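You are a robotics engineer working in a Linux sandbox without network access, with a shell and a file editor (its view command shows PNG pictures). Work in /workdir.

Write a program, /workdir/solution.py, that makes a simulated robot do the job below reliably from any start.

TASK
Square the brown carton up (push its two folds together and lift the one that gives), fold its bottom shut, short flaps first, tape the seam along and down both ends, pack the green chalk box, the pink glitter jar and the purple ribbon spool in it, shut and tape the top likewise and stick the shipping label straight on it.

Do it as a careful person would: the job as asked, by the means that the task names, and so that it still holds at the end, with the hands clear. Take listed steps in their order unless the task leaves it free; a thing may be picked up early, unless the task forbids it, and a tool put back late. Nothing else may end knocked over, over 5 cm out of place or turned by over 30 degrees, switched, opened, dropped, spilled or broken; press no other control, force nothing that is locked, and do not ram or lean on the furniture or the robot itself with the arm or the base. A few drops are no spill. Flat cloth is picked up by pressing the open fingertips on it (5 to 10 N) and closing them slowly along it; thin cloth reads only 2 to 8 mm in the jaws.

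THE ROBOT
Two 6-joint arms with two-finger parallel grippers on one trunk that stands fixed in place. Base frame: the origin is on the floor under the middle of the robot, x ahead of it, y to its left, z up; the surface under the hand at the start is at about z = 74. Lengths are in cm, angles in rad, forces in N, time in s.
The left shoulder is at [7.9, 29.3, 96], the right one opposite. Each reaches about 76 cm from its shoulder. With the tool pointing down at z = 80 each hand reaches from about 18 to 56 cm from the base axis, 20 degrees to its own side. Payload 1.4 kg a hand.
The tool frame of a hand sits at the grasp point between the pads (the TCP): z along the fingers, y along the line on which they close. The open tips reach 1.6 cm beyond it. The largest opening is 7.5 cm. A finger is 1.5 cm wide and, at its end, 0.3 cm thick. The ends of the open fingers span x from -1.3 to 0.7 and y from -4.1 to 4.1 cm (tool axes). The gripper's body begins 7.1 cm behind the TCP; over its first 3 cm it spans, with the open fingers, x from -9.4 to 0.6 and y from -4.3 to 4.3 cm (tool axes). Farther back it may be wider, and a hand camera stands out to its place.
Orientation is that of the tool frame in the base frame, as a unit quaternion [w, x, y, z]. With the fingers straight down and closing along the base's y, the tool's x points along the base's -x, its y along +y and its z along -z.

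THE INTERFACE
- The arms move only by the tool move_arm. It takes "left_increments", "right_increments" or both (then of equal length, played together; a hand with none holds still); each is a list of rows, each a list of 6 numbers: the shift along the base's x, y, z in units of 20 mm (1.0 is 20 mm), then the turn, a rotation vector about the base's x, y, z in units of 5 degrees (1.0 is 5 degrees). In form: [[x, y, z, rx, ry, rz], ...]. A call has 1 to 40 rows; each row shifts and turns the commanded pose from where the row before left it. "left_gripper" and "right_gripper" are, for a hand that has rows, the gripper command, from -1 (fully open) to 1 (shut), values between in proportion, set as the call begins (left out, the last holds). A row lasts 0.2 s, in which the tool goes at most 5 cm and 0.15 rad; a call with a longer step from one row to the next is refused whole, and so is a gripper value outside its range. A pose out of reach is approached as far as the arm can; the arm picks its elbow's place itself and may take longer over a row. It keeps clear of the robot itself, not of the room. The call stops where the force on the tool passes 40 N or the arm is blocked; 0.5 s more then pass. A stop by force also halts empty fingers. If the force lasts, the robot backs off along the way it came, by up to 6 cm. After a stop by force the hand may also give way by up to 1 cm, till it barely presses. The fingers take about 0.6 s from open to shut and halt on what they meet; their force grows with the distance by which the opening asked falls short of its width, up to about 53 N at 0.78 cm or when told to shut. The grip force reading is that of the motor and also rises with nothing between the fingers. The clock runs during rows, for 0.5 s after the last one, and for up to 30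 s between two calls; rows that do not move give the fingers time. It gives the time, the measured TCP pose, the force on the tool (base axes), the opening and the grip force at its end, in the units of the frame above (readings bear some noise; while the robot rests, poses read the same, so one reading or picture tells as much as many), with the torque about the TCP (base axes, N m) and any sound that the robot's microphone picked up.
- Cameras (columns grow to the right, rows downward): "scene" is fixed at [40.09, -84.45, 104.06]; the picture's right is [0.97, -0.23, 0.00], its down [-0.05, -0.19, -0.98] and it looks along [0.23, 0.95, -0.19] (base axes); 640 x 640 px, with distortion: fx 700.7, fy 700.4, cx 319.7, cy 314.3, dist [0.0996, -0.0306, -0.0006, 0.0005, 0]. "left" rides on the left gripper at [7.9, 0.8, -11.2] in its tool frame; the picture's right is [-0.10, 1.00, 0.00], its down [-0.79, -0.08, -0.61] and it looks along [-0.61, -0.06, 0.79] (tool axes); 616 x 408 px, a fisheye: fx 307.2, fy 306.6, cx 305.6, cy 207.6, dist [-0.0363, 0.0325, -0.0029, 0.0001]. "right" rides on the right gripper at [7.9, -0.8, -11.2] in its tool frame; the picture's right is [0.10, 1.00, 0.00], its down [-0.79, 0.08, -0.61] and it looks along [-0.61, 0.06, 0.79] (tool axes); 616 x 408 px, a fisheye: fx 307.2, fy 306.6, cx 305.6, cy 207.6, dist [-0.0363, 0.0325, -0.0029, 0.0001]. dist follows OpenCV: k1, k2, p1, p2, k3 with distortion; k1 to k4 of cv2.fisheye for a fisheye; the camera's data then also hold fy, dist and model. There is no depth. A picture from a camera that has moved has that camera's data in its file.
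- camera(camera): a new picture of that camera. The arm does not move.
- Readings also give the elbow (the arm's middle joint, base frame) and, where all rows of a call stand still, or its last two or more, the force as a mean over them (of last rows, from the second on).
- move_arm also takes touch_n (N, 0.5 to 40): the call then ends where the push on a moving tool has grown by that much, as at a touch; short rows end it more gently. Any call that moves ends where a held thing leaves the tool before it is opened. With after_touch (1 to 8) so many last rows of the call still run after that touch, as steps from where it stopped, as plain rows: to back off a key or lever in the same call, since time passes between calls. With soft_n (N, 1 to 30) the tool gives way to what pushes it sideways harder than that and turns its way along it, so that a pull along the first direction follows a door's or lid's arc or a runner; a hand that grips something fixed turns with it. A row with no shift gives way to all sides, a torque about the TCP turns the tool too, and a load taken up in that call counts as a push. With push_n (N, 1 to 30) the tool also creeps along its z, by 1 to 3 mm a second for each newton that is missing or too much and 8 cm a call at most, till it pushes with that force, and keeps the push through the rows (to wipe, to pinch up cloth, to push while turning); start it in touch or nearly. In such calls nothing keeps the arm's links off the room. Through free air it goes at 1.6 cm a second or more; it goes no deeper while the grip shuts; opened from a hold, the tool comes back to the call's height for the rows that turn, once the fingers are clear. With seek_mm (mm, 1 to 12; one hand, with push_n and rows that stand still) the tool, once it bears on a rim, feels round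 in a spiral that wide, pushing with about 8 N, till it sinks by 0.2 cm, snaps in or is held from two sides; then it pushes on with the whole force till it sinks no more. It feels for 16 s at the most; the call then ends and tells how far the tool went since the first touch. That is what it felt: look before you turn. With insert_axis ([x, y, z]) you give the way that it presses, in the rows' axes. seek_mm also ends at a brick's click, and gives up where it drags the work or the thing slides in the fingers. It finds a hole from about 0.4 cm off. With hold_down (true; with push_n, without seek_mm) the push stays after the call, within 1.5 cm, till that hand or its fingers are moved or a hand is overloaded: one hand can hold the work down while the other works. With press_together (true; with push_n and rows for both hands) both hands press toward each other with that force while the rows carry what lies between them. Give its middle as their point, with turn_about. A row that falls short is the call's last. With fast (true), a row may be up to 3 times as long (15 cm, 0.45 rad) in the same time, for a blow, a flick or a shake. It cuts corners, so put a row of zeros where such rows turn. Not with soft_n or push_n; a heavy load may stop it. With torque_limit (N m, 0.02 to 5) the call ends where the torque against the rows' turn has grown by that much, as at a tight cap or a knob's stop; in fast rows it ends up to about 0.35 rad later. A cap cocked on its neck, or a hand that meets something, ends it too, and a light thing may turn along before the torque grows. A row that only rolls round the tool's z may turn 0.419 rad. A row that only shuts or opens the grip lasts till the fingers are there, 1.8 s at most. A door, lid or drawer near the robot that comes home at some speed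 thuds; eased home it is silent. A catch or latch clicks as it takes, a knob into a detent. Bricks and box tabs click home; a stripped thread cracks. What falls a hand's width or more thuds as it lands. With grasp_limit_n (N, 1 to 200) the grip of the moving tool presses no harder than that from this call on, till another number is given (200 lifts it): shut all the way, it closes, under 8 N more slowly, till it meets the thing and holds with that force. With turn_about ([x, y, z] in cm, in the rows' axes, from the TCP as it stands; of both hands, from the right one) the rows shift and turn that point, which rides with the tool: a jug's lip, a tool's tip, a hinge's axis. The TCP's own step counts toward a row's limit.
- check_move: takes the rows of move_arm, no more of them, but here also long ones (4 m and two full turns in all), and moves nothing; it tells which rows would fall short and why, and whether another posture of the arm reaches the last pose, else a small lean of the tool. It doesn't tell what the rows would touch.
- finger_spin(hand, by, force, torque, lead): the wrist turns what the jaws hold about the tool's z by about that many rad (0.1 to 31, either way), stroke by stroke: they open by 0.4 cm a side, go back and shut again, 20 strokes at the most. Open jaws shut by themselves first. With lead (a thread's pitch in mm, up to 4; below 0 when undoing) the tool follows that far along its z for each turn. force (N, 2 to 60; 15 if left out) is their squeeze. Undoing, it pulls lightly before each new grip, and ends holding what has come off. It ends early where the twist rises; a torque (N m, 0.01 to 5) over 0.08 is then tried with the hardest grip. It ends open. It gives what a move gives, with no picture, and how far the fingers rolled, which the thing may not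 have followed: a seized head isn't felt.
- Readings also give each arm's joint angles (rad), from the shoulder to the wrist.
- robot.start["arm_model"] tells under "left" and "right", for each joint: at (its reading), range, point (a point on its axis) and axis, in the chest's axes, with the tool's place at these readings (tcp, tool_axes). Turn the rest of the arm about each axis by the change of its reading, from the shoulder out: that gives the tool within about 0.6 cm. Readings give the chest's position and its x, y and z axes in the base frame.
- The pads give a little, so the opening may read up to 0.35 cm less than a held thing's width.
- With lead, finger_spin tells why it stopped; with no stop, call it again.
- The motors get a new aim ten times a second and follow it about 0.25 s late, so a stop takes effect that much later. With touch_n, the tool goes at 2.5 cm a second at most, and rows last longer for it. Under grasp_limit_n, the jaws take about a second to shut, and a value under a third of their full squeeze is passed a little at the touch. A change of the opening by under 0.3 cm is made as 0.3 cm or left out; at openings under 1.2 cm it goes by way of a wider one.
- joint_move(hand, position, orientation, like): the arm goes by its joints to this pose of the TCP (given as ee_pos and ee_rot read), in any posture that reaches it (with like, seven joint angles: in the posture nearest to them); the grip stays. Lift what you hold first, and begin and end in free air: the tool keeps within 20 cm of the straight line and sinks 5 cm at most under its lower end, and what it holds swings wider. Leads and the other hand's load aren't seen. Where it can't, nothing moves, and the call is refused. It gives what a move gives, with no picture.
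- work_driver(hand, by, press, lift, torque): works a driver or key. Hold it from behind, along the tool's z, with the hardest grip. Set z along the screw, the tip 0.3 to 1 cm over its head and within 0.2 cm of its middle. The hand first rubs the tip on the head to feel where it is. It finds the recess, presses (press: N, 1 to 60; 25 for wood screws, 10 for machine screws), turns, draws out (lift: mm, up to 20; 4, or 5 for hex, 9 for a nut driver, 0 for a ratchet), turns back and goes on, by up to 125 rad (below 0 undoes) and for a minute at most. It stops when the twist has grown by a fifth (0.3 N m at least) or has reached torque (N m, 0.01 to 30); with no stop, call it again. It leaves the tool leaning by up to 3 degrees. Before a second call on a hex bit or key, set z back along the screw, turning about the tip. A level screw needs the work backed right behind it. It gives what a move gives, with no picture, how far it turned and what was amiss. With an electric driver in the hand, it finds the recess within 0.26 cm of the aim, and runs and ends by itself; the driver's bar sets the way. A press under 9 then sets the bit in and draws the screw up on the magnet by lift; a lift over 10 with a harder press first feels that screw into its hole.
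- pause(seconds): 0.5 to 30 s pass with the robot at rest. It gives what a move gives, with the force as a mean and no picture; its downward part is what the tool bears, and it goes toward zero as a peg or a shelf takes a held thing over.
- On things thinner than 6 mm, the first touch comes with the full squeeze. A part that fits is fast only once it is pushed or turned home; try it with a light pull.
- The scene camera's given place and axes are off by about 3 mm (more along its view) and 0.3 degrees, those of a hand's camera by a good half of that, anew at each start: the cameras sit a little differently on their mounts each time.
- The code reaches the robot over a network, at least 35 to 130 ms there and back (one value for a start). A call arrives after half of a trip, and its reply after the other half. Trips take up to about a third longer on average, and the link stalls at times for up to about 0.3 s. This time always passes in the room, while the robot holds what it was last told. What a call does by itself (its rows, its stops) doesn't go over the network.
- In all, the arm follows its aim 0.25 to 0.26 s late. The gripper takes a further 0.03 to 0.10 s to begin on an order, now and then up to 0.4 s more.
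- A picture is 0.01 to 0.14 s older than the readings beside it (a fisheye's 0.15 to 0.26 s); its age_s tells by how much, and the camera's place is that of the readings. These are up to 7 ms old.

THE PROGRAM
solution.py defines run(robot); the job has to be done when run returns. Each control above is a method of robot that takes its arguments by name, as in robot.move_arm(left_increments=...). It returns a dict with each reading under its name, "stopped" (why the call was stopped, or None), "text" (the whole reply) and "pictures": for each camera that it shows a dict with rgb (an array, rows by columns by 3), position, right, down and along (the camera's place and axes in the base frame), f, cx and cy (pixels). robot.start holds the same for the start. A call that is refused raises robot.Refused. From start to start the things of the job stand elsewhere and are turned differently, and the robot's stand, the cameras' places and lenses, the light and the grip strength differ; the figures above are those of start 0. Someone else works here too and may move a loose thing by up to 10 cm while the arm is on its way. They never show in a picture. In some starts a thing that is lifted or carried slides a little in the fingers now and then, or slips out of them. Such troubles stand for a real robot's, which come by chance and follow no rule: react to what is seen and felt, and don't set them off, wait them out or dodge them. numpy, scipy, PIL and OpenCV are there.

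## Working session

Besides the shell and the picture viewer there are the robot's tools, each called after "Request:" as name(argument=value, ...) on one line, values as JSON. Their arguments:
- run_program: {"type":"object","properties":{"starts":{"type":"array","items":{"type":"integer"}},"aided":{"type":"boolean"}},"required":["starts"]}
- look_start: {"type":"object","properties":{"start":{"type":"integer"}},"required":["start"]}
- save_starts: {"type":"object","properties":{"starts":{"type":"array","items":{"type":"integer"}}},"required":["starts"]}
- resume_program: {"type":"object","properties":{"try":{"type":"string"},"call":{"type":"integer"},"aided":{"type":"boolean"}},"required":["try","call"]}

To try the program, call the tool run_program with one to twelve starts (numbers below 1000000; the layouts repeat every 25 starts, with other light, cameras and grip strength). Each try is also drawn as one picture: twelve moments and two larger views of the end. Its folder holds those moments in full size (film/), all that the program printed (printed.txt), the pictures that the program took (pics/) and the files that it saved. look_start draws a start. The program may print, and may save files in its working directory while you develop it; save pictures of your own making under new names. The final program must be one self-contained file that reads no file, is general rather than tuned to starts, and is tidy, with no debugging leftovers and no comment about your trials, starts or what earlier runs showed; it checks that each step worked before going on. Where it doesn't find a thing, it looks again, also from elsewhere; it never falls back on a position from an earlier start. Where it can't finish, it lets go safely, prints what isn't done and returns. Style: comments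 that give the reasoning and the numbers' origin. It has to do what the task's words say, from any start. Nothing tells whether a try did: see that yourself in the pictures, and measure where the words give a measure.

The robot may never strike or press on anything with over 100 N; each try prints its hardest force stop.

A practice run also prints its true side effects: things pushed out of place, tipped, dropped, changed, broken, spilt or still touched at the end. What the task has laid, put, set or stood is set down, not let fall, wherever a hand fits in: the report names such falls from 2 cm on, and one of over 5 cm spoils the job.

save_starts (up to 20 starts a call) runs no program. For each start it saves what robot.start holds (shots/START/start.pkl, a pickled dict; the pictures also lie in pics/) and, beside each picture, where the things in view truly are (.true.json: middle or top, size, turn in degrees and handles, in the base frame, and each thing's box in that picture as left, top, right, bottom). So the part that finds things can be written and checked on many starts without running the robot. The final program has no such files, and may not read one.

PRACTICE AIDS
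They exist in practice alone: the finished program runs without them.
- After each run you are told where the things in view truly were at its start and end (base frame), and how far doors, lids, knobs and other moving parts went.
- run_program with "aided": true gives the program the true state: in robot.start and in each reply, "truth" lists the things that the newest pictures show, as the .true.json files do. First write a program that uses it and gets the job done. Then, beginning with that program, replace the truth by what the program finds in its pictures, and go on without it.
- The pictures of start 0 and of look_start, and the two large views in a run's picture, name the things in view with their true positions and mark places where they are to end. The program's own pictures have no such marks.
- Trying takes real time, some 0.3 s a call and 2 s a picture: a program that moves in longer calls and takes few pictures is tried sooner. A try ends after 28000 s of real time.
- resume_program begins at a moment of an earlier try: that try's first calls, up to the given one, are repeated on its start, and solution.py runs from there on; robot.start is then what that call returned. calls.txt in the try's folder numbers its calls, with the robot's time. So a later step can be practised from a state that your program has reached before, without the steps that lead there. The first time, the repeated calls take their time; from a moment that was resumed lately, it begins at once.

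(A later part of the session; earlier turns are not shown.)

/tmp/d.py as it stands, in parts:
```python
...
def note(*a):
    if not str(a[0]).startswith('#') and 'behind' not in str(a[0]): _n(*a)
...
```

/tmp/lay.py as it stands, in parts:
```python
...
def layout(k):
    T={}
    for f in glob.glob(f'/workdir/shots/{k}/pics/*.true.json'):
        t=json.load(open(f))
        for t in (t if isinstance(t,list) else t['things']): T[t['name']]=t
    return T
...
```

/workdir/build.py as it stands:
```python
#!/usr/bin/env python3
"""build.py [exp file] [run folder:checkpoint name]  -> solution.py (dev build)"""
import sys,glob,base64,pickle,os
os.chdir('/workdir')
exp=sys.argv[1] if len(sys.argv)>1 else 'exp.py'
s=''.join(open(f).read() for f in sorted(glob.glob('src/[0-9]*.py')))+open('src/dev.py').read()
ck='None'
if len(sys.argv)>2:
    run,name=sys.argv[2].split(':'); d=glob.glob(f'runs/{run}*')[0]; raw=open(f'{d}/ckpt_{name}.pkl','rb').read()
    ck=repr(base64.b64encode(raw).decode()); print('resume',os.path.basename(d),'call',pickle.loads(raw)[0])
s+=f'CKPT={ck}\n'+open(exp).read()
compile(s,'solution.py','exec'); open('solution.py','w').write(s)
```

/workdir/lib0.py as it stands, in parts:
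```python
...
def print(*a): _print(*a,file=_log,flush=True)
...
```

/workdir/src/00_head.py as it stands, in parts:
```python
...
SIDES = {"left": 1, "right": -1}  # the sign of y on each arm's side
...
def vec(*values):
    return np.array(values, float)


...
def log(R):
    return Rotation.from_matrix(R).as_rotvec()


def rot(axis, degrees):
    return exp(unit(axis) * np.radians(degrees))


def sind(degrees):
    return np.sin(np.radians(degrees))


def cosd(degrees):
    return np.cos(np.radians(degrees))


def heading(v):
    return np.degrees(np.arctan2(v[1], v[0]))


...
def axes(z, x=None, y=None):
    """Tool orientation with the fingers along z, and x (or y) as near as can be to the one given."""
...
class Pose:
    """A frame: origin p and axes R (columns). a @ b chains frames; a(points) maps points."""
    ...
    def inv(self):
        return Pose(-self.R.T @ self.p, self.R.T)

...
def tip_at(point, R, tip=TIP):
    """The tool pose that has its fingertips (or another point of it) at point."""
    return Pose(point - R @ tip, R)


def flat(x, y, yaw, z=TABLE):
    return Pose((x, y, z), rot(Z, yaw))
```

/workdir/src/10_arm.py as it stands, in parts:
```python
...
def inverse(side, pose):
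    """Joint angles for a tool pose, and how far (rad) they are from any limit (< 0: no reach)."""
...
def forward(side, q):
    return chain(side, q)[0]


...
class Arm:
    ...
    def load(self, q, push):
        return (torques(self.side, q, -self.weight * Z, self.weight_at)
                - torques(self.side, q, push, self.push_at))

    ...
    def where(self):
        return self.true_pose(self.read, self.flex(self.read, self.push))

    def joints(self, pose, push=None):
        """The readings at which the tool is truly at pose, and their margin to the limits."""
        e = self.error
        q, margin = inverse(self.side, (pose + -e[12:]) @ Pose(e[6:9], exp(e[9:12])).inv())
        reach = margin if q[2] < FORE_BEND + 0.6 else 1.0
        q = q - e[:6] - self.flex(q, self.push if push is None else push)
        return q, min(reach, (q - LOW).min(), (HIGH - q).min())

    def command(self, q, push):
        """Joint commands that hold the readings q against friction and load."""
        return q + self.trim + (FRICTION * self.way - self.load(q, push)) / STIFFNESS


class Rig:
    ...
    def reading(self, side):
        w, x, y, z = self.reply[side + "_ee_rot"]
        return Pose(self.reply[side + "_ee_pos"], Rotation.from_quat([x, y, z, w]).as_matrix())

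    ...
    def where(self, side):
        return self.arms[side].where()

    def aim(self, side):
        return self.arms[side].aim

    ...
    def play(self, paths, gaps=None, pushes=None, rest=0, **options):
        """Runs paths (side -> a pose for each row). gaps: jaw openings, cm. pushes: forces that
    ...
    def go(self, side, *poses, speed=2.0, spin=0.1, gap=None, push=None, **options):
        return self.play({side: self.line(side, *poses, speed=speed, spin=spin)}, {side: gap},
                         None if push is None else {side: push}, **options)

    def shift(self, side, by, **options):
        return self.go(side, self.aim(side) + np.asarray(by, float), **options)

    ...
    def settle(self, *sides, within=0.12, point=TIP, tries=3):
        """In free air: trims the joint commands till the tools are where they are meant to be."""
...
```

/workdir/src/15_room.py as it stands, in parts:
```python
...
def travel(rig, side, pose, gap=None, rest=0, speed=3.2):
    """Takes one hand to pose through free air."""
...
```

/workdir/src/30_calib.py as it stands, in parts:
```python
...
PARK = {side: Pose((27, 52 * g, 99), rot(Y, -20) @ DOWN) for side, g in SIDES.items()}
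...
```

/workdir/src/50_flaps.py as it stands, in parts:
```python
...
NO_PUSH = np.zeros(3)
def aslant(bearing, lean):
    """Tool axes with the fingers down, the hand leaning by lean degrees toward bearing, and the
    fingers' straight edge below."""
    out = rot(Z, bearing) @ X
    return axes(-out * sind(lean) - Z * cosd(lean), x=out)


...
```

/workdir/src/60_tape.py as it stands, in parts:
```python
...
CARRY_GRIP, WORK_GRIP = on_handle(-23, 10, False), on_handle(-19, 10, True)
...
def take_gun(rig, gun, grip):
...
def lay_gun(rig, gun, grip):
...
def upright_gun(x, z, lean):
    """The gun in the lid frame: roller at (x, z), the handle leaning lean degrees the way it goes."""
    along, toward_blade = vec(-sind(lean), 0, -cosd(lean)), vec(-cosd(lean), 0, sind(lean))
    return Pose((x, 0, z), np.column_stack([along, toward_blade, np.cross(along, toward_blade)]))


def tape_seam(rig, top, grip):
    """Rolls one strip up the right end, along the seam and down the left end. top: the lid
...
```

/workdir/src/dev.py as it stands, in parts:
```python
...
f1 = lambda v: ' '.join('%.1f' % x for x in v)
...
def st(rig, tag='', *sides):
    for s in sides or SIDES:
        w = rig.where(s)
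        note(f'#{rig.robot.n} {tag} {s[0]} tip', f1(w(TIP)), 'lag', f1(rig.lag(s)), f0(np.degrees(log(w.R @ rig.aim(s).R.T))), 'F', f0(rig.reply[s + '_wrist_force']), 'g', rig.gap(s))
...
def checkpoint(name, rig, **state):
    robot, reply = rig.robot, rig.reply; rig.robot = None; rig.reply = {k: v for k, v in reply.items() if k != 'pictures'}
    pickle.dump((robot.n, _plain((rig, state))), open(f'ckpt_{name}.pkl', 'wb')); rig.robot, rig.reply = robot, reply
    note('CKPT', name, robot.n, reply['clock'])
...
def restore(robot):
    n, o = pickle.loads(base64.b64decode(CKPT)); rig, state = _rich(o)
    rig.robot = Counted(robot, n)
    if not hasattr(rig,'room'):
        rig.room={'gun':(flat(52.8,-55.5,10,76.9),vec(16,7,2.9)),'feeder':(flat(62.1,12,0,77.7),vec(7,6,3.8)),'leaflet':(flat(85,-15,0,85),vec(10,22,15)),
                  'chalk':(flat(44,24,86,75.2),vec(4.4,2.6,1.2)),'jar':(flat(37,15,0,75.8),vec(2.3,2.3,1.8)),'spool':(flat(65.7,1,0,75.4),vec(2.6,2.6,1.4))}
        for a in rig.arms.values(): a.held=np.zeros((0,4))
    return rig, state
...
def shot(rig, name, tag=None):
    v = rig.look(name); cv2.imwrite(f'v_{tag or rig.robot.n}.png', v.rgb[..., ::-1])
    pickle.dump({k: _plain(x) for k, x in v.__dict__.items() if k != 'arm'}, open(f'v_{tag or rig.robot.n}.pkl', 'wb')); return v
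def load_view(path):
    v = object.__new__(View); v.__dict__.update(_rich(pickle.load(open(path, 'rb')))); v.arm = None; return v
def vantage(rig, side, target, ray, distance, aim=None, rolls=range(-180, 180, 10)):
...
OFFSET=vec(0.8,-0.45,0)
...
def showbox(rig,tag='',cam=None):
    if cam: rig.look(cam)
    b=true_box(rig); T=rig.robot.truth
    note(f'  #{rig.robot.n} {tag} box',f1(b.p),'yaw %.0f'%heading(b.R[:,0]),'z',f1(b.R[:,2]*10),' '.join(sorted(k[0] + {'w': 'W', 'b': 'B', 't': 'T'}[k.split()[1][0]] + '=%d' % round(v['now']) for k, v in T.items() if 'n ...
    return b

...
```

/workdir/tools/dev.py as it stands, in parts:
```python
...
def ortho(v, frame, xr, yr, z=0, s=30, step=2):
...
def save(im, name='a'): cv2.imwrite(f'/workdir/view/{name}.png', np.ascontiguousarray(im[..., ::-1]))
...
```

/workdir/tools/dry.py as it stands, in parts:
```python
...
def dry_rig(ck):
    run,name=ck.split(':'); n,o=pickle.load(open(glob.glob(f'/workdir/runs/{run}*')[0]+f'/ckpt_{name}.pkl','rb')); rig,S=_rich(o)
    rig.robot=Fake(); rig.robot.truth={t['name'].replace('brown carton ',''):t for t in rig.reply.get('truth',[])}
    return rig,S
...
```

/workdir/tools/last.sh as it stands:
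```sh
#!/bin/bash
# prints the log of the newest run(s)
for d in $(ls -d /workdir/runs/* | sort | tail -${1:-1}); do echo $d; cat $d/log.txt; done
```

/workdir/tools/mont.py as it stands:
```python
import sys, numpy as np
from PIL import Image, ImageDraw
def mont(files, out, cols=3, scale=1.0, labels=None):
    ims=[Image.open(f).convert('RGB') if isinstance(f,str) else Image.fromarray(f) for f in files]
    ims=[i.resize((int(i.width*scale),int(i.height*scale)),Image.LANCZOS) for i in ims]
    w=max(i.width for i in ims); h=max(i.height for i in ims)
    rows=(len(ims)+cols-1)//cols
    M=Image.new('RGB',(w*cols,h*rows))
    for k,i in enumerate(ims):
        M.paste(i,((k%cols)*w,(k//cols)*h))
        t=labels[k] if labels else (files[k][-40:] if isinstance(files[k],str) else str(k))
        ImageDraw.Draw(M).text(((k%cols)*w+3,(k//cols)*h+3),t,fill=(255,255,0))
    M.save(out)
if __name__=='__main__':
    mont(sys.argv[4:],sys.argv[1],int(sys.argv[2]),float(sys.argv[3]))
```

View /workdir/runs/062_start8/film.png

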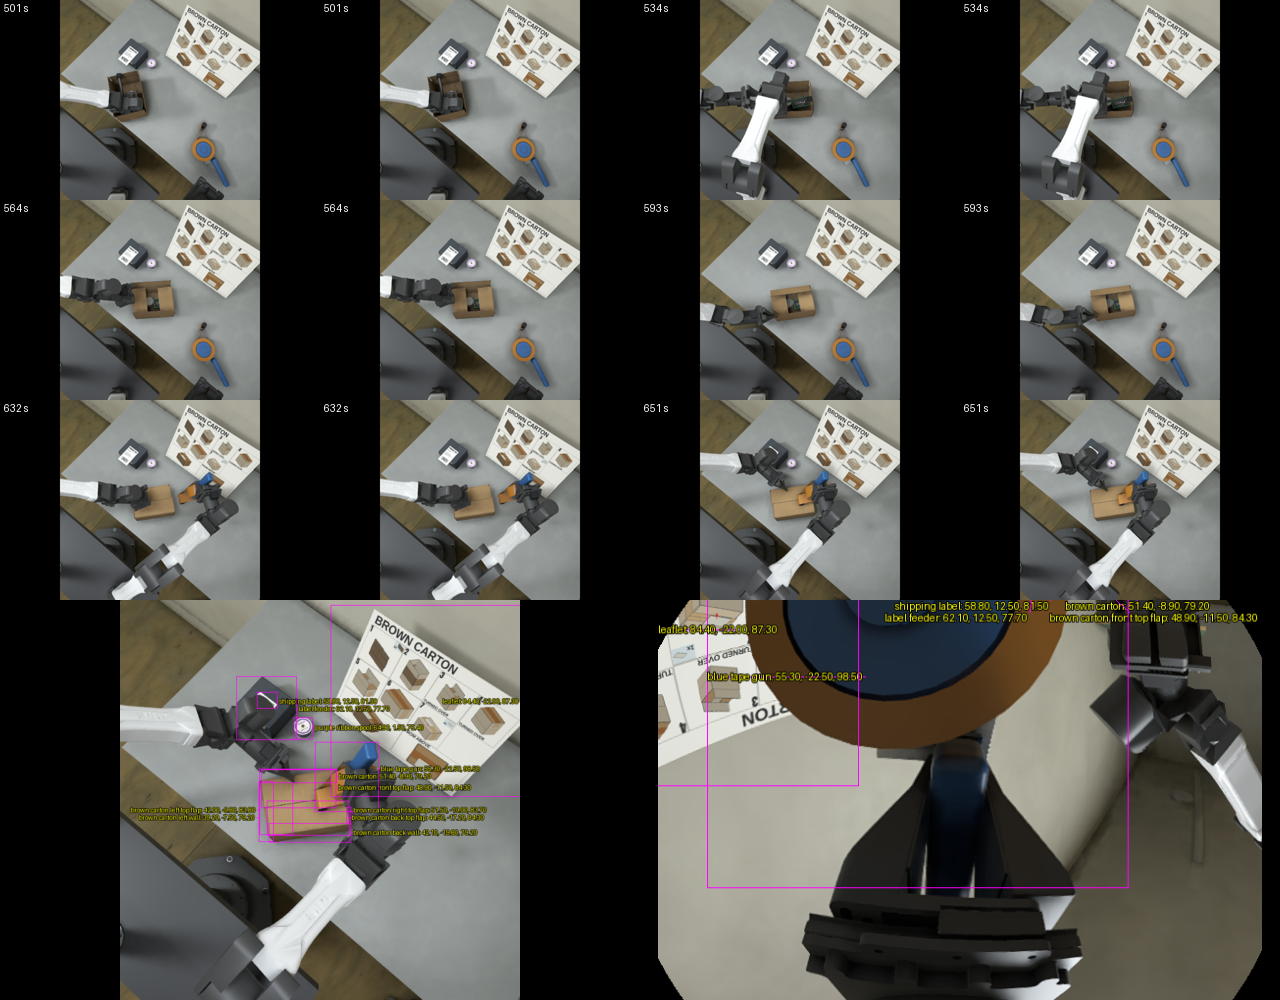

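```bash
cd /workdir && cat > /tmp/e.py <<'E'
exec(open('/workdir/tools/dry.py').read())
for ck in ('062:long2','045:long','046:far','046:down','017:sq'):
    try: rig,S=dry_rig(ck)
    except Exception as e: print(ck,e); continue
    for s in SIDES:
        a=rig.arms[s]; r=rig.reading(s)
        print(ck,s,'d',f1(a.told.p-r.p),'|%.1f|'%np.linalg.norm(a.told.p-r.p),'rot %.2f'%np.linalg.norm(log(a.told.R@r.R.T)),'dq',inverse(s,a.told)[0]-a.read, 'push',a.push)
rig,S=dry_rig('062:long2'); top=flat(47.5,-14.8,138,84.55)
brace = top @ tip_at(vec(2, -5.6, 0), aslant(-50, 60), vec(0.5, 0, 1.6)); a=rig.arms['left']
q=a.joints(brace,-12*Z)[0]; c=a.command(q,-12*Z); print(c-q, forward('left',c).p-forward('left',q).p)
E
python3 /tmp/e.py; grep -l "blocked" runs/*/log.txt | while read f; do echo $f; grep -B2 blocked $f | cut -c1-130 | head -3; done 2>/dev/null | head -50
```

```text
062:long2 left d -4.8 4.7 -7.7 |10.2| rot 0.31 dq [-0.    0.11  0.04  0.16 -0.04 -0.01] push [ -0.  -0. -12.]
062:long2 right d -0.4 0.3 0.2 |0.6| rot 0.00 dq [-0.01 -0.02  0.01  0.01 -0.01 -0.01] push [0. 0. 0.]
045:long left d -4.2 4.1 -7.6 |9.6| rot 0.31 dq [-0.    0.11  0.04  0.17 -0.03 -0.01] push [ -0.  -0. -12.]
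045:long right d -0.2 0.2 0.1 |0.3| rot 0.01 dq [-0.   -0.01  0.    0.01 -0.01 -0.  ] push [0. 0. 0.]
046:far left d -2.8 3.5 -8.3 |9.4| rot 0.31 dq [-0.    0.13 -0.    0.18  0.12 -0.03] push [ -0.  -0. -12.]
046:far right d -0.3 0.8 0.2 |0.9| rot 0.06 dq [ 0.01  0.01 -0.01 -0.02 -0.    0.05] push [-0.21  0.22 -5.  ]
046:down left d -2.8 3.5 -8.3 |9.4| rot 0.31 dq [-0.    0.13 -0.01  0.18  0.12 -0.03] push [ -0.  -0. -12.]
046:down right d 1.1 -1.5 0.8 |2.0| rot 0.12 dq [-0.01 -0.   -0.   -0.01  0.08 -0.09] push [ 2.4  -2.55 -0.3 ]
017:sq left d -1.0 0.0 -1.5 |1.8| rot 0.04 dq [ 0.01  0.03  0.    0.01  0.02 -0.01] push [-0.11 -1.64 -1.  ]
017:sq right d -0.9 0.2 -1.1 |1.4| rot 0.04 dq [ 0.01  0.01  0.02  0.01  0.03 -0.01] push [ 0.11  1.64 -1.15]
[-0.    0.09  0.06  0.1   0.12 -0.01] [-3.16  4.04 -8.29]
runs/023_start8/log.txt
#68 touch 47.1 -21.9 75.5 lag 0.1 0.1 0.1 F (0 0 0)
   gun ([44.3, -19.5, 91.0], -41.0, 92) []
  STOP 69 stopped in row 13 (right hand): the arm was blocked; the commanded pose is now the measured one
runs/032_start8/log.txt
#110 35 r tip 38.5 -10.3 95.9 lag -1.5 -0.4 0.1 (0 4 0) F (-14 -3 6) g 0.0
  #110  box 45.1 -8.5 86.1 yaw 102 z 0.0 -0.0 -10.0 bB=12 bT=1 fB=8 fT=0 lB=72 rB=78 rT=0 rW=89
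  STOP 111 stopped in row 5 (left hand): the arm was blocked (hand on something outside); the commanded pose is now the measured o
runs/039_start8/log.txt
#109 65 r tip 38.9 -9.9 91.3 lag -1.0 -1.2 -2.6 (-4 4 -1) F (0 1 2) g 0.0
  #109  box 42.1 -6.3 80.4 yaw 94 z 10.0 0.7 -0.1 bB=1 bT=-1 fB=1 lB=0 lT=5 rB=0 rT=0 rW=61
  STOP 110 stopped in row 5 (left hand): the arm was blocked (hand on something outside); the commanded pose is now the measured o
runs/044_start8/log.txt
#124 40 l tip 38.2 -12.5 94.7 lag -0.1 0.1 -0.3 (1 -1 1) F (0 -2 6) g 0.26
  #124  box 45.6 -12.8 86.1 yaw 146 z -0.0 0.0 -10.0 bB=29 bT=2 fB=39 fT=0 lB=89 lT=6 rB=90 rW=90
  STOP 125 stopped in row 22 (left hand): the arm was blocked; the commanded pose is now the measured one
runs/047_start8/log.txt
  #191  box 48.0 -16.4 86.1 yaw 149 z 0.0 0.0 -10.0 bB=90 bT=0 fB=90 lB=90 lT=6 rB=90 rT=1 rW=87
  !! margin 191 right -0.42 [-0.07  1.48  0.24  1.83  0.56 -1.52]
  STOP 192 stopped in row 3 (left hand): the arm was blocked; the commanded pose is now the measured one
runs/048_start8/log.txt
#202 29 r tip 52.2 -19.5 80.5 lag -3.4 2.7 -0.1 (5 8 3) F (1 0 2) g 0.0
  #202  box 60.1 -5.9 81.6 yaw 134 z -7.2 -6.9 -0.5 bB=90 bT=3 fB=90 fT=3 lB=90 lT=6 rB=90 rW=87
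  STOP 203 stopped in row 3 (left hand): the arm was blocked (hand on something outside); the commanded pose is now the measured o
runs/058_start8/log.txt
  !! margin 214 left -0.04 [ 0.36  1.45  0.23  0.84  1.18 -0.41]
  !! margin 215 left -0.03 [ 0.37  1.48  0.23  0.8   1.18 -0.41]
  STOP 218 stopped in row 5 (left hand): the arm was blocked (hand on something outside); the commanded pose is now the measured o
runs/061_start8/log.txt
#292 half l tip 45.5 -13.0 88.3 lag 0.4 -1.0 1.6 (0 -1 1) F (0 -1 8) g 5.56
  #292  box 47.5 -14.6 79.2 yaw 131 z -0.0 -0.0 10.0 bB=90 bT=44 fB=90 fT=60 lB=90 lT=92 rT=93 rW=87
  STOP 293 stopped in row 5 (left hand): the arm was blocked (hand on something outside); the commanded pose is now the measured o
runs/062_start8/log.txt
  SOUND 307 ['rip']
  #307  box 47.5 -14.8 79.2 yaw 138 z -0.0 0.0 10.0 bB=90 bT=90 fB=90 fT=90 lB=90 lT=92 rB=90 rT=93
  STOP 310 stopped in row 3 (left hand): the arm was blocked (hand on something outside); the commanded pose is now the measured o
```

```bash
cd /workdir; sed -i 's/-12 \* Z/-10 * Z/' src/50_flaps.py src/60_tape.py && cat > exp.py <<'E'
def now(rig,z,b0=None):
    b=showbox(rig)
    return flat(*b.p[:2],heading(b.R[:,0]),z) if b else b0
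def experiment(robot):
    rig,S=restore(robot); L=flat(47.5,-14.8,138,84.55)
    take_gun(rig,S['stage'],WORK_GRIP)
    travel(rig,'right',L@upright_gun(-15,-5.5,-10)@WORK_GRIP,rest=2,speed=2.2); st(rig,'beside'); shot(rig,'scene','s0'); note(rig.robot.truth.get('blue tape gun'))
    checkpoint('gun2',rig,**S)
    tape_seam(rig,L,WORK_GRIP)
    rig.play({"left": [rig.aim("left")] * 2}, pushes={"left": NO_PUSH}); rig.shift('left',5*Z); showbox(rig)
    lay_gun(rig,S['stage'],WORK_GRIP)
    checkpoint('taped2',rig,**S)
    L=now(rig,84.55)
    travel(rig,'left',vantage(rig,'left',L(vec(6,0,-2)),L.R@vec(-1,0,-0.8),26),gap=7.5,rest=2); shot(rig,'left','L')
    travel(rig,'left',PARK['left'])
    travel(rig,'right',vantage(rig,'right',L(vec(-7,0,-2)),L.R@vec(0.8,-0.6,-0.7),24),gap=7.5,rest=2); shot(rig,'right','R')
E
./build.py exp.py 062:long2
```

```text
resume 062_start8 call 294
```

Request:
resume_program(try="062_start8", call=294, aided=true)

```text
start 8: the program ran to its end; ended at 713 s after 41 calls; force stops 0; side effects: none; picture: runs/063_start8/film.png
truly, at the start (base frame, cm): brown carton middle [47.0, -15.0, 74.2], turned -90.0 degrees; green chalk box middle [43.2, 24.5, 75.2], turned 86.0 degrees; brown carton inside top [42.5, -15.0, 81.3], turned -90.0 degrees; pink glitter jar middle [36.2, 15.4, 75.8], turned -156.0 degrees; purple ribbon spool middle [64.9, 1.5, 75.4], turned -24.0 degrees; shipping label middle [58.8, 12.5, 81.5], turned -90.0 degrees; brown carton left bottom flap middle [38.8, -12.0, 74.8], turned to 0.0 degrees (shut 90.0, open 0.0); brown carton front bottom flap middle [38.4, -15.0, 74.2], turned to 0.0 degrees (shut 90.0, open 0.0); brown carton left wall middle [47.0, -12.0, 74.8], turned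 to 2.0 degrees (shut 90.0, open 0.0); brown carton back bottom flap middle [38.4, -29.0, 75.1], turned to 0.0 degrees (shut 90.0, open 0.0); brown carton back wall middle [47.0, -29.0, 75.1], turned to 178.0 degrees (shut 90.0, open 0.0); brown carton left top flap middle [55.2, -12.0, 74.8], turned to 0.0 degrees (shut 90.0, open 0.0); label feeder middle [62.1, 12.5, 77.7], turned -90.0 degrees; brown carton front top flap middle [55.6, -15.0, 74.2], turned to 0.0 degrees (shut 90.0, open 0.0); brown carton back top flap middle [55.6, -29.0, 75.1], turned to 0.0 degrees (shut 90.0, open 0.0)
truly, at the end (base frame, cm): brown carton middle [51.4, -8.9, 79.2], turned -43.0 degrees; purple ribbon spool middle [64.9, 1.5, 75.4], turned -24.0 degrees; shipping label middle [58.8, 12.5, 81.5], turned -90.0 degrees; brown carton right top flap middle [51.5, -19.0, 83.7], turned to 93.0 degrees (shut 90.0, open 0.0); brown carton right wall middle [54.3, -21.3, 79.2], turned to 87.2 degrees (shut 90.0, open 0.0); brown carton back top flap middle [44.6, -17.2, 84.3], turned to 90.3 degrees (shut 90.0, open 0.0); brown carton back wall middle [42.1, -19.9, 79.2], turned to 92.8 degrees (shut 90.0, open 0.0); brown carton front top flap middle [49.0, -11.5, 84.3], turned to 90.4 degrees (shut 90.0, open 0.0); brown carton left top flap middle [42.0, -9.8, 83.8], turned to 92.0 degrees (shut 90.0, open 0.0); blue tape gun middle [43.4, -52.2, 76.9], turned 60.0 degrees; brown carton left wall middle [39.3, -7.5, 79.2], turned to 87.2 degrees (shut 90.0, open 0.0); leaflet middle [84.4, -22.0, 87.3], turned -90.0 degrees; label feeder middle [62.1, 12.5, 77.7], turned -90.0 degrees
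truly, parts that move: brown carton left bottom flap turns from 90 (shut) to 0 (open) degrees: 0 at the start, 0 to 0 on the way, 0 at the end; brown carton front bottom flap turns from 90 (shut) to 0 (open) degrees: 0 at the start, 0 to 0 on the way, 0 at the end; brown carton left wall turns from 90 (shut) to 0 (open) degrees: 2 at the start, 2 to 87.3 on the way, 87.2 at the end; brown carton back bottom flap turns from 90 (shut) to 0 (open) degrees: 0 at the start, 0 to 0 on the way, 0 at the end; brown carton back wall turns from 90 (shut) to 0 (open) degrees: 178 at the start, 92.7 to 178 on the way, 92.8 at the end; brown carton left top flap turns from 90 (shut) to 0 (open) degrees: 0 at the start, 0 to 92.3 on the way, 92 at the end; brown carton front top flap turns from 90 (shut) to 0 (open) degrees: 0 at the start, -0.5 to 90.4 on the way, 90.4 at the end; brown carton back top flap turns from 90 (shut) to 0 (open) degrees: 0 at the start, 0 to 90.4 on the way, 90.3 at the end
```

```bash
cd /workdir && tools/last.sh | cut -c1-130 | sed 's/np.float64//g'; python3 tools/mont.py /tmp/m.png 2 1 runs/063*/v_L.png runs/063*/v_R.png
```

```text
/workdir/runs/063_start8
#297 gun r tip 43.4 -57.1 74.7 lag 0.3 -0.2 -0.2 (0 0 0) F (1 -1 2) g 2.18
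#299 beside l tip 45.6 -12.4 85.5 lag 0.7 0.0 0.5 (-1 -2 1) F (-2 3 15) g 4.49
#299 beside r tip 65.0 -27.8 96.3 lag 0.1 -0.0 -0.7 (0 1 0) F (-1 0 -2) g 2.18
{'name': 'blue tape gun', 'centre': [63.5, -29.5, 92.2], 'size': [30.7, 12.5, 5.8], 'yaw': 136.0, 'tilt': 90, 'foot_top_z': [76.0,
CKPT gun2 300 631.9
#301 ((-11.5), -5.5, -10, 0, 0) at -11.6 0.3 -6.5 F (-6 -3 -4) box -0.0 -0.0 -5.3 tilt (0 0)
  SOUND 302 ['rip']
#302 ((-11.5), -5.5, -10, 3.5, 0) at -11.4 0.2 -6.5 F (-7 -2 -5) box -0.0 -0.0 -5.3 tilt (0 0)
#303 ((-11.5), -0.2, -10, 3.5, 0) at -11.4 0.2 -1.3 F (-4 0 -7) box -0.0 -0.0 -5.3 tilt (0 0)
#304 ((-11.5), (0.2), -10, 3.5, 0) at -10.9 0.1 -0.2 F (1 2 -5) box -0.0 -0.0 -5.3 tilt (0 0)
#305 ((-11.5), (0.6), -10, 3.5, 0) at -8.3 0.5 0.5 F (2 2 -6) box -0.0 -0.0 -5.3 tilt (0 0)
  SOUND 306 ['snap, rip, rip']
#306 (-4, 1.2, -10, 0.3, 5) at -4.5 0.1 0.7 F (-2 1 1) box -0.0 0.0 -5.3 tilt (0 0)
  #308  box 47.5 -14.8 79.2 yaw 138 z 0.0 0.0 10.0 bT=90 fT=90 lT=92 rT=93 rW=87
  SOUND 311 ['rip']
#311 brace l tip 50.2 -9.3 85.3 lag 0.5 0.3 0.3 (0 -2 1) F (-1 1 12) g 0.0
  #311  box 47.5 -14.8 79.2 yaw 138 z 0.0 0.0 10.0 bT=90 fT=90 lT=92 rT=93 rW=87
  SOUND 312 ['rip, rip, rip']
#312 (2, 1.2, 20, 0.3, 5) at 1.6 0.1 0.7 F (-5 -4 1) box -0.0 -0.0 -5.3 tilt (0 0)
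  SOUND 313 ['rip, rip, rip, rip, rip']
#313 (9.5, 1.2, 55, 0.3, 5) at 8.9 0.2 0.7 F (-2 2 2) box -0.0 -0.0 -5.3 tilt (0 0)
CKPT far 313 665.5
#314 ((10.2), 1.2, 55, 0.3, 5) at 10.3 0.0 0.4 F (0 2 -2) box -0.0 -0.0 -5.3 tilt (0 0)
  SOUND 315 ['rip']
#315 ((11.5), -1.0, 55, -3.5, 0) at 11.2 0.2 -1.6 F (4 -2 -3) box -0.0 -0.0 -5.3 tilt (0 0)
  SOUND 316 ['rip, snap, rip']
#316 ((11.5), -6, 55, -3.5, 0.3) at 11.3 0.1 -6.7 F (4 -1 -2) box -0.0 -0.0 -5.3 tilt (0 0)
CKPT down 316 670.2
#317 ((11.5), -6, 48, -3.5, 0) at 11.3 0.3 -6.7 F (5 -1 -8) box -0.0 -0.0 -5.3 tilt (0 0)
#318 ((11.5), -6, 41, -3.5, 0) at 11.4 0.3 -6.6 F (6 -4 -9) box -0.1 -0.0 -5.3 tilt (0 0)
  SOUND 319 ['snap']
#319 ((11.5), -6, 34, -3.5, 0) at 11.7 -0.0 -6.5 F (6 1 -6) box -0.1 -0.0 -5.3 tilt (0 0)
#320 ((11.5), -6, 27, -3.5, 0) at 12.0 -0.7 -5.8 F (7 -1 -6) box -0.1 -0.0 -5.3 tilt (0 0)
#321 ((11.5), -6, 27, 0, 0) at 12.0 -0.7 -5.8 F (1 2 -4) box -0.1 -0.0 -5.3 tilt (0 0)
#322 ((14.6), -6, 27, 0, 0) at 14.3 0.7 -7.1 F (-1 4 -5) box -0.1 -0.0 -5.3 tilt (0 0)
#323 ((15.6), 3, 27, 0, 0) at 15.3 0.3 2.2 F (0 0 -8) box -0.1 -0.0 -5.3 tilt (0 0)
  #325  box 47.6 -14.8 79.2 yaw 138 z 0.0 0.0 10.0 bT=90 fT=90 lT=92 rT=93 rW=87
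CKPT taped2 330 700.9
  #330  box 47.6 -14.8 79.2 yaw 138 z 0.0 0.0 10.0 bT=90 fT=90 lT=92 rT=93 rW=87
```

View /tmp/m.png

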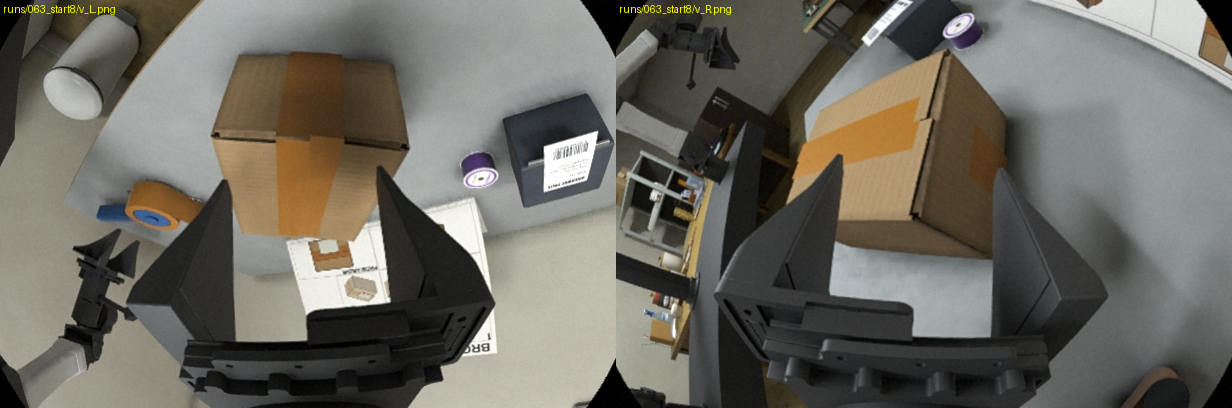

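```bash
cd /workdir; cat > /tmp/e.py <<'E'
exec(open('/workdir/tools/dev.py').read())
import inspect; print(inspect.getsource(ortho) if False else open('/workdir/tools/dev.py').read()[-1500:])
E
python3 /tmp/e.py; ls runs/046_start8/v_*
```

```text
import os,sys,glob,pickle,json
sys.path.insert(0,'/workdir/tools')
_c=os.getcwd(); os.chdir('/tmp')
for _f in sorted(glob.glob('/workdir/src/[0-9]*.py'))+['/workdir/src/dev.py']: exec(compile(open(_f).read(),_f,'exec'))
os.chdir(_c); _log=sys.stdout
import camlib as cl
from mont import mont
def ortho(v, frame, xr, yr, z=0, s=30, step=2):
    xs = np.arange(xr[0], xr[1], 1 / s); ys = np.arange(yr[1], yr[0], -1 / s); gx, gy = np.meshgrid(xs, ys)
    px = v.project(frame(np.column_stack([gx.ravel(), gy.ravel(), np.full(gx.size, z)]))).astype(np.float32).reshape(*gx.shape, 2)
    im = cv2.remap(np.ascontiguousarray(v.rgb), px[..., 0], px[..., 1], cv2.INTER_CUBIC)
    if step:
        for x in range(int(np.ceil(xr[0] / step)) * step, int(xr[1]) + 1, step):
            c = int((x - xr[0]) * s); cv2.putText(im, str(x), (c + 2, 12), 0, 0.4, (255, 255, 0))
            for y in range(int(np.ceil(yr[0] / step)) * step, int(yr[1]) + 1, step):
                r = int((yr[1] - y) * s); cv2.circle(im, (c, r), 1, (0, 255, 0), -1); cv2.putText(im, str(y), (2, r), 0, 0.4, (255, 255, 0))
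    return im
def save(im, name='a'): cv2.imwrite(f'/workdir/view/{name}.png', np.ascontiguousarray(im[..., ::-1]))
def gamma(im, g=0.6): return (255 * (im / 255.0) ** g).astype(np.uint8)

runs/046_start8/v_149.pkl
runs/046_start8/v_149.png
runs/046_start8/v_150.pkl
runs/046_start8/v_150.png
runs/046_start8/v_183.pkl
runs/046_start8/v_183.png
runs/046_start8/v_L.pkl
runs/046_start8/v_L.png
runs/046_start8/v_R.pkl
runs/046_start8/v_R.png
```

```bash
cd /workdir && cat > /tmp/e.py <<'E'
exec(open('/workdir/tools/dev.py').read())
ims=[]
for run,L in (('046',flat(46.1,-12.7,133,91.38)),('063',flat(47.6,-14.8,138,84.55))):
    for n,g in (('L',1),('R',-1)):
        v=load_view(f'/workdir/runs/{run}_start8/v_{n}.pkl')
        F=L@Pose((g*10.35,0,0),np.column_stack([g*Y,Z,g*X]))
        ims.append(ortho(v,F,(-8,8),(-11.5,1.5),s=19,step=1))
save(np.hstack(ims))
E
python3 /tmp/e.py
```

```text
(no output)
```

View /workdir/view/a.png

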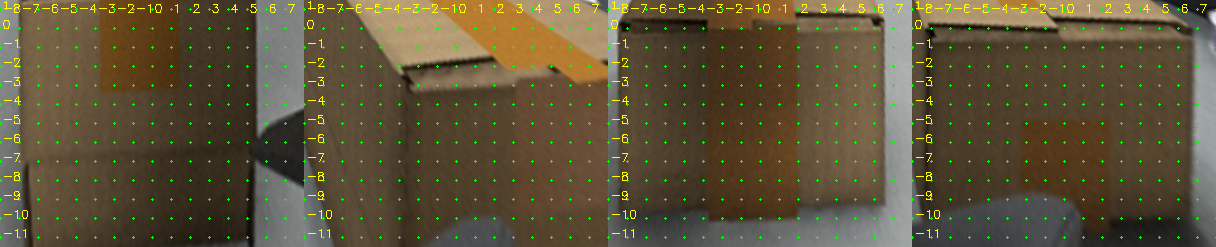

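```bash
cd /workdir && python3 tools/mont.py /tmp/m.png 2 1 runs/058*/v_label.png runs/058*/v_label2.png; python3 - <<'E'
import json,glob
for k in (8,):
    for f in glob.glob(f'/workdir/shots/{k}/pics/*.true.json'):
        T=json.load(open(f)); T=T if isinstance(T,list) else T.get('things',T)
        for t in T:
            if 'label' in t['name']: print(t)
E
```

```text
{'name': 'shipping label', 'centre': [58.8, 12.5, 81.5], 'size': [6.2, 10.0, 0.0], 'yaw': -90.0, 'tilt': 0, 'foot_top_z': [81.4, 81.6], 'box': [185, 146, 251, 210]}
{'name': 'label feeder', 'centre': [62.1, 12.5, 77.7], 'size': [12.0, 11.8, 7.5], 'yaw': -90.0, 'tilt': 0, 'foot_top_z': [74.0, 81.5], 'box': [186, 122, 282, 223]}
{'name': 'shipping label', 'centre': [58.8, 12.5, 81.5], 'size': [6.2, 10.0, 0.0], 'yaw': -90.0, 'tilt': 0, 'foot_top_z': [81.4, 81.6], 'box': [472, 262, 492, 277]}
{'name': 'label feeder', 'centre': [62.1, 12.5, 77.7], 'size': [12.0, 11.8, 7.5], 'yaw': -90.0, 'tilt': 0, 'foot_top_z': [74.0, 81.5], 'box': [451, 241, 497, 289]}
{'name': 'shipping label', 'centre': [58.8, 12.5, 81.5], 'size': [6.2, 10.0, 0.0], 'yaw': -90.0, 'tilt': 0, 'foot_top_z': [81.4, 81.6], 'box': [264, 241, 319, 289]}
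{'name': 'label feeder', 'centre': [62.1, 12.5, 77.7], 'size': [12.0, 11.8, 7.5], 'yaw': -90.0, 'tilt': 0, 'foot_top_z': [74.0, 81.5], 'box': [247, 217, 340, 302]}
```

View /tmp/m.png

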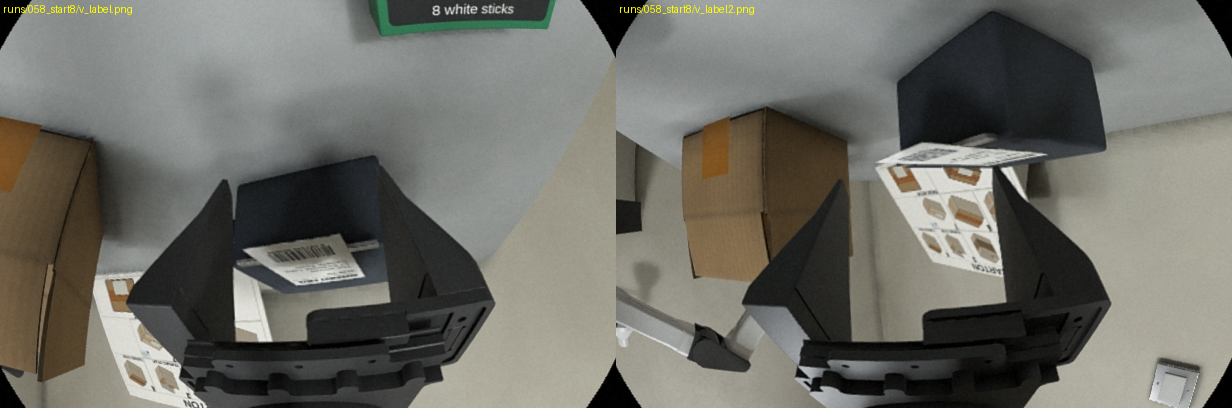

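```bash
cd /workdir && cat tools/lay.py | head -30; cat > /tmp/e.py <<'E'
exec(open('/workdir/tools/dev.py').read())
from lay import layout
for k in range(25):
    T=layout(k); t=T.get('shipping label'); f=T.get('label feeder')
    if not t: print(k,'none'); continue
    Lb=flat(*t['centre'][:2],t['yaw']+90,81.5)
    out=[]
    for pitch in (0,10,20,30):
        best=(-9,)
        for splay in range(-40,41,10):
            for g in (1,-1):
                z=rot(Z,splay)@vec(cosd(pitch),0,-sind(pitch))
                P=Lb@tip_at(vec(-3.2,0,0),axes(z,y=g*Z))
                m=min(inverse('left',P+h)[1] for h in (0*Z,-4*P.R[:,2],4*Z))
                best=max(best,(min(m,0.15)-abs(splay)/1000,splay,g))
        out.append('p%d: %.2f s%d g%d'%(pitch,*best))
    print(k,t['centre'][:2],t['yaw']+90,Lb.inv()(f['centre'])[:2],out)
E
python3 /tmp/e.py
```

```text
import json,glob
def layout(k):
    T={}
    for f in glob.glob(f'/workdir/shots/{k}/pics/*.true.json'):
        t=json.load(open(f))
        for t in (t if isinstance(t,list) else t['things']): T[t['name']]=t
    return T
if __name__=='__main__':
  for k in range(25):
    T=layout(k)
    g=lambda n: ' '.join('%d'%round(v) for v in T[n]['centre'][:2]+[T[n].get('yaw')]) if n in T else None
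    print(k,'C',g('brown carton'),'|G',g('blue tape gun'),'|F',g('label feeder'),'|ch',g('green chalk box'),'|j',g('pink glitter jar'),'|s',g('purple ribbon spool'),[n for n in T if 'carton' not in n and n not in('blue tape gun','label feeder','green chalk box','pink glitter jar','purple ribbon spool','shipping label')])
0 [58.8, 17.5] 0.0 [3.3 0. ] ['p0: 0.09 s40 g1', 'p10: 0.14 s10 g1', 'p20: 0.15 s0 g1', 'p30: 0.15 s0 g1']Traceback (most recent call last):
  File "/tmp/e.py", line 17, in <module>
    print(k,t['centre'][:2],t['yaw']+90,Lb.inv()(f['centre'])[:2],out)
                                                 ~^^^^^^^^^^
TypeError: 'NoneType' object is not subscriptable
```

```bash
cd /workdir && sed -i "s/,Lb.inv()(f\['centre'\])\[:2\]//" /tmp/e.py && python3 /tmp/e.py; python3 tools/lay.py | cut -c1-110
```

```text
0 [58.8, 17.5] 0.0 ['p0: 0.09 s40 g1', 'p10: 0.14 s10 g1', 'p20: 0.15 s0 g1', 'p30: 0.15 s0 g1']
1 [65.2, 20.3] 35.0 ['p0: 0.15 s0 g1', 'p10: 0.15 s0 g1', 'p20: 0.15 s0 g1', 'p30: 0.15 s0 g1']
2 [67.0, 14.9] 3.0 ['p0: 0.13 s20 g1', 'p10: 0.15 s0 g1', 'p20: 0.15 s0 g1', 'p30: 0.15 s0 g1']
3 [60.6, 17.9] 7.0 ['p0: 0.12 s30 g1', 'p10: 0.15 s0 g1', 'p20: 0.15 s0 g1', 'p30: 0.15 s0 g1']
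4 [53.8, 17.5] 0.0 ['p0: 0.02 s40 g1', 'p10: 0.13 s20 g1', 'p20: 0.15 s0 g1', 'p30: 0.15 s0 g1']
5 [70.4, 0.3] 22.0 ['p0: 0.15 s0 g-1', 'p10: 0.15 s0 g-1', 'p20: 0.13 s-20 g1', 'p30: 0.13 s-20 g-1']
6 [48.5, 21.2] -17.0 ['p0: -0.31 s-40 g-1', 'p10: 0.12 s-30 g-1', 'p20: 0.14 s-10 g-1', 'p30: 0.15 s0 g1']
7 [62.6, 18.6] 36.0 ['p0: 0.15 s0 g1', 'p10: 0.15 s0 g1', 'p20: 0.15 s0 g1', 'p30: 0.15 s0 g1']
8 [58.8, 12.5] 0.0 ['p0: 0.12 s30 g1', 'p10: 0.14 s10 g1', 'p20: 0.15 s0 g1', 'p30: 0.15 s0 g1']
9 [69.1, 12.0] 23.0 ['p0: 0.15 s0 g1', 'p10: 0.15 s0 g1', 'p20: 0.15 s0 g1', 'p30: 0.15 s0 g1']
10 [61.8, 13.7] 25.0 ['p0: 0.15 s0 g1', 'p10: 0.15 s0 g1', 'p20: 0.15 s0 g1', 'p30: 0.15 s0 g1']
11 [63.7, -2.5] -32.0 ['p0: 0.13 s-20 g-1', 'p10: 0.15 s0 g1', 'p20: 0.15 s0 g1', 'p30: 0.15 s0 g1']
12 [65.9, 15.2] 11.0 ['p0: 0.14 s10 g1', 'p10: 0.15 s0 g1', 'p20: 0.15 s0 g1', 'p30: 0.15 s0 g1']
13 [56.2, 27.0] 20.0 ['p0: 0.05 s30 g1', 'p10: 0.14 s10 g1', 'p20: 0.15 s0 g1', 'p30: 0.15 s0 g1']
14 [58.5, 9.5] 6.0 ['p0: 0.13 s20 g1', 'p10: 0.15 s0 g1', 'p20: 0.15 s0 g1', 'p30: 0.15 s0 g1']
15 [55.5, 11.5] -33.0 ['p0: 0.09 s-40 g-1', 'p10: 0.13 s-20 g-1', 'p20: 0.15 s0 g1', 'p30: 0.15 s0 g1']
16 [57.7, 25.9] -9.0 ['p0: -0.05 s-40 g-1', 'p10: 0.12 s-30 g-1', 'p20: 0.15 s0 g1', 'p30: 0.15 s0 g1']
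17 [58.8, 17.5] 0.0 ['p0: 0.09 s40 g1', 'p10: 0.14 s10 g1', 'p20: 0.15 s0 g1', 'p30: 0.15 s0 g1']
18 [58.4, 5.6] 26.0 ['p0: 0.15 s0 g1', 'p10: 0.15 s0 g1', 'p20: 0.15 s0 g1', 'p30: 0.15 s0 g1']
19 [55.8, 14.0] -14.0 ['p0: -0.05 s40 g1', 'p10: 0.12 s30 g1', 'p20: 0.15 s0 g1', 'p30: 0.15 s0 g1']
20 [58.8, 17.5] 0.0 ['p0: 0.09 s40 g1', 'p10: 0.14 s10 g1', 'p20: 0.15 s0 g1', 'p30: 0.15 s0 g1']
21 [64.7, 2.7] 26.0 ['p0: 0.15 s0 g-1', 'p10: 0.15 s0 g1', 'p20: 0.14 s-10 g1', 'p30: 0.14 s-10 g1']
22 [62.6, 4.2] 17.0 ['p0: 0.15 s0 g1', 'p10: 0.15 s0 g1', 'p20: 0.15 s0 g1', 'p30: 0.15 s0 g1']
23 [62.3, 17.5] -12.0 ['p0: 0.08 s40 g1', 'p10: 0.13 s20 g1', 'p20: 0.15 s0 g1', 'p30: 0.15 s0 g1']
24 [50.0, 10.8] -9.0 ['p0: -0.01 s40 g1', 'p10: 0.13 s20 g1', 'p20: 0.15 s0 g1', 'p30: 0.15 s0 g1']
0 C 56 -10 -179 |G None |F 62 18 -90 |ch 38 12 -21 |j 42 25 -174 |s 50 12 71 []
1 C 48 -21 11 |G 58 -40 12 |F None |ch 39 -4 11 |j 46 6 -141 |s 58 2 102 []
2 C 49 -12 -75 |G None |F None |ch 67 2 -16 |j 50 10 68 |s 53 23 -170 []
3 C 42 -13 -56 |G None |F None |ch 45 31 19 |j 52 7 -33 |s 39 5 -56 []
4 C 44 -12 -110 |G None |F 57 18 -90 |ch 52 4 -89 |j 29 22 65 |s 60 7 -165 []
5 C 48 -24 -59 |G None |F None |ch 44 6 -108 |j 60 12 -144 |s 59 -4 -135 []
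6 C 46 -15 -60 |G None |F 52 20 -107 |ch 31 1 -85 |j 45 3 -121 |s 39 14 -69 []
7 C 48 -13 -67 |G None |F 65 21 -54 |ch 42 16 45 |j 43 3 72 |s 55 35 -176 []
8 C 47 -15 -90 |G None |F 62 12 -90 |ch 43 24 86 |j 36 15 -156 |s 65 2 -24 []
9 C 50 -19 -76 |G None |F None |ch 48 -1 -62 |j 51 20 153 |s 51 11 125 []
10 C 49 -19 -106 |G None |F None |ch 49 9 -13 |j 36 13 70 |s 43 21 109 ['leaflet']
11 C 51 -30 -106 |G None |F None |ch 47 2 97 |j 38 -6 -144 |s 56 16 -109 []
12 C 52 -14 -72 |G None |F None |ch 42 5 95 |j 57 10 72 |s 50 10 -180 []
13 C 49 -6 -96 |G None |F 59 28 -70 |ch 40 16 -33 |j 53 13 92 |s 38 30 -95 []
14 C 41 -16 -72 |G None |F None |ch 34 16 -81 |j 36 3 148 |s 44 8 171 []
15 C 54 -19 -120 |G None |F None |ch 34 -4 -125 |j 35 11 -30 |s 43 7 -120 []
16 C 49 -19 -25 |G None |F 61 25 -99 |ch 48 7 154 |j 43 20 144 |s 61 -4 5 []
17 C None |G None |F 62 18 -90 |ch 35 25 -21 |j 50 23 -36 |s 46 7 -54 []
18 C 50 -15 -56 |G None |F 61 7 -64 |ch 47 19 -120 |j 35 -3 104 |s 47 3 -156 []
19 C 37 -6 -87 |G None |F None |ch 42 11 -14 |j 36 21 -18 |s 32 32 57 []
20 C None |G None |F None |ch 47 19 -159 |j 50 29 -31 |s 35 8 68 []
21 C 49 -13 -99 |G 56 -48 7 |F 68 4 -64 |ch 37 5 36 |j 32 -6 153 |s 51 7 -62 []
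22 C 52 -22 -109 |G None |F None |ch 35 1 178 |j 45 6 76 |s 50 -5 -148 []
23 C 46 -13 -94 |G None |F None |ch 36 13 -142 |j 52 18 -58 |s 58 0 105 []
24 C 48 -33 -116 |G None |F 53 10 -99 |ch 38 1 -18 |j 54 -16 64 |s 36 17 -109 []
```

```bash
cd /workdir && cat > exp.py <<'E'
def lab(rig,tag=''):
    t=rig.robot.truth.get('shipping label')
    if t: note(f'  #{rig.robot.n}',tag,'label',f1(vec(*t['centre'])+OFFSET),t['yaw'],t['tilt'],t['foot_top_z'],t['size'],'in hand',f1(rig.where('left').inv()(vec(*t['centre'])+OFFSET)))
def body(rig):
    Lb=flat(58.8+0.8,12.5-0.45,0,81.5); L=flat(47.6,-14.8,138,84.55)
    grip=tip_at(vec(-3.2,0,0),axes(vec(cosd(15),0,-sind(15)),y=Z))
    P=Lb@grip
    travel(rig,'right',vantage(rig,'right',Lb(vec(-3,0,2)),vec(0.35,1,-0.45),25),gap=7.5,rest=2)
    travel(rig,'left',P+-5*P.R[:,2],gap=2.5); rig.settle('left')
    rig.go('left',P,speed=0.8,rest=2); st(rig,'at','left'); shot(rig,'right','1'); shot(rig,'left','1l'); lab(rig)
    rig.grip('left',0); st(rig,'shut','left'); shot(rig,'right','2'); lab(rig)
    rig.shift('left',Lb.R@vec(-4,0,1.5),speed=0.5,rest=2); st(rig,'peel','left'); shot(rig,'right','3'); lab(rig)
    rig.shift('left',Lb.R@vec(-5,0,4),speed=0.5,rest=2); st(rig,'off','left'); shot(rig,'right','4'); shot(rig,'left','4l'); lab(rig)
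    checkpoint('label',rig,L=L)
def experiment(robot):
    rig,S=restore(robot); body(rig)
E
cat > /tmp/d.py <<'E'
exec(open('/workdir/tools/dry.py').read()); exec(open('/workdir/exp.py').read())
def shot(*a): pass
def lab(*a): pass
rig,S=dry_rig('063:taped2'); body(rig)
E
python3 /tmp/d.py; ./build.py exp.py 063:taped2
```

```text
  dry#0 body:8  r m=0.34 arm=-4.4
  dry#1 body:9  l m=0.45 arm=-3.7
  dry#2 body:10  l m=0.46 arm=0.0 feeder=-1.0
  dry#3 body:11  l m=0.52 arm=0.0 feeder=-1.0
  dry#4 body:12  l m=0.47 arm=0.1 feeder=-0.3
resume 063_start8 call 330
```

```bash
cd /workdir && python3 - <<'E'
s=open('exp.py').read()
a="    travel(rig,'right',vantage(rig,'right',Lb(vec(-3,0,2)),vec(0.35,1,-0.45),25),gap=7.5,rest=2)\n"
b="    travel(rig,'left',P+-5*P.R[:,2],gap=2.5); rig.settle('left')\n"
s=s.replace(a+b,b+a.replace("vec(0.35,1,-0.45),25","vec(0.1,1,-0.45),30"))
open('exp.py','w').write(s)
E
python3 /tmp/d.py; ./build.py exp.py 063:taped2
```

```text
  dry#2 body:10  l m=0.46 feeder=-1.0
  dry#3 body:11  l m=0.52 feeder=-1.0
  dry#4 body:12  l m=0.47 feeder=-0.3
resume 063_start8 call 330
```

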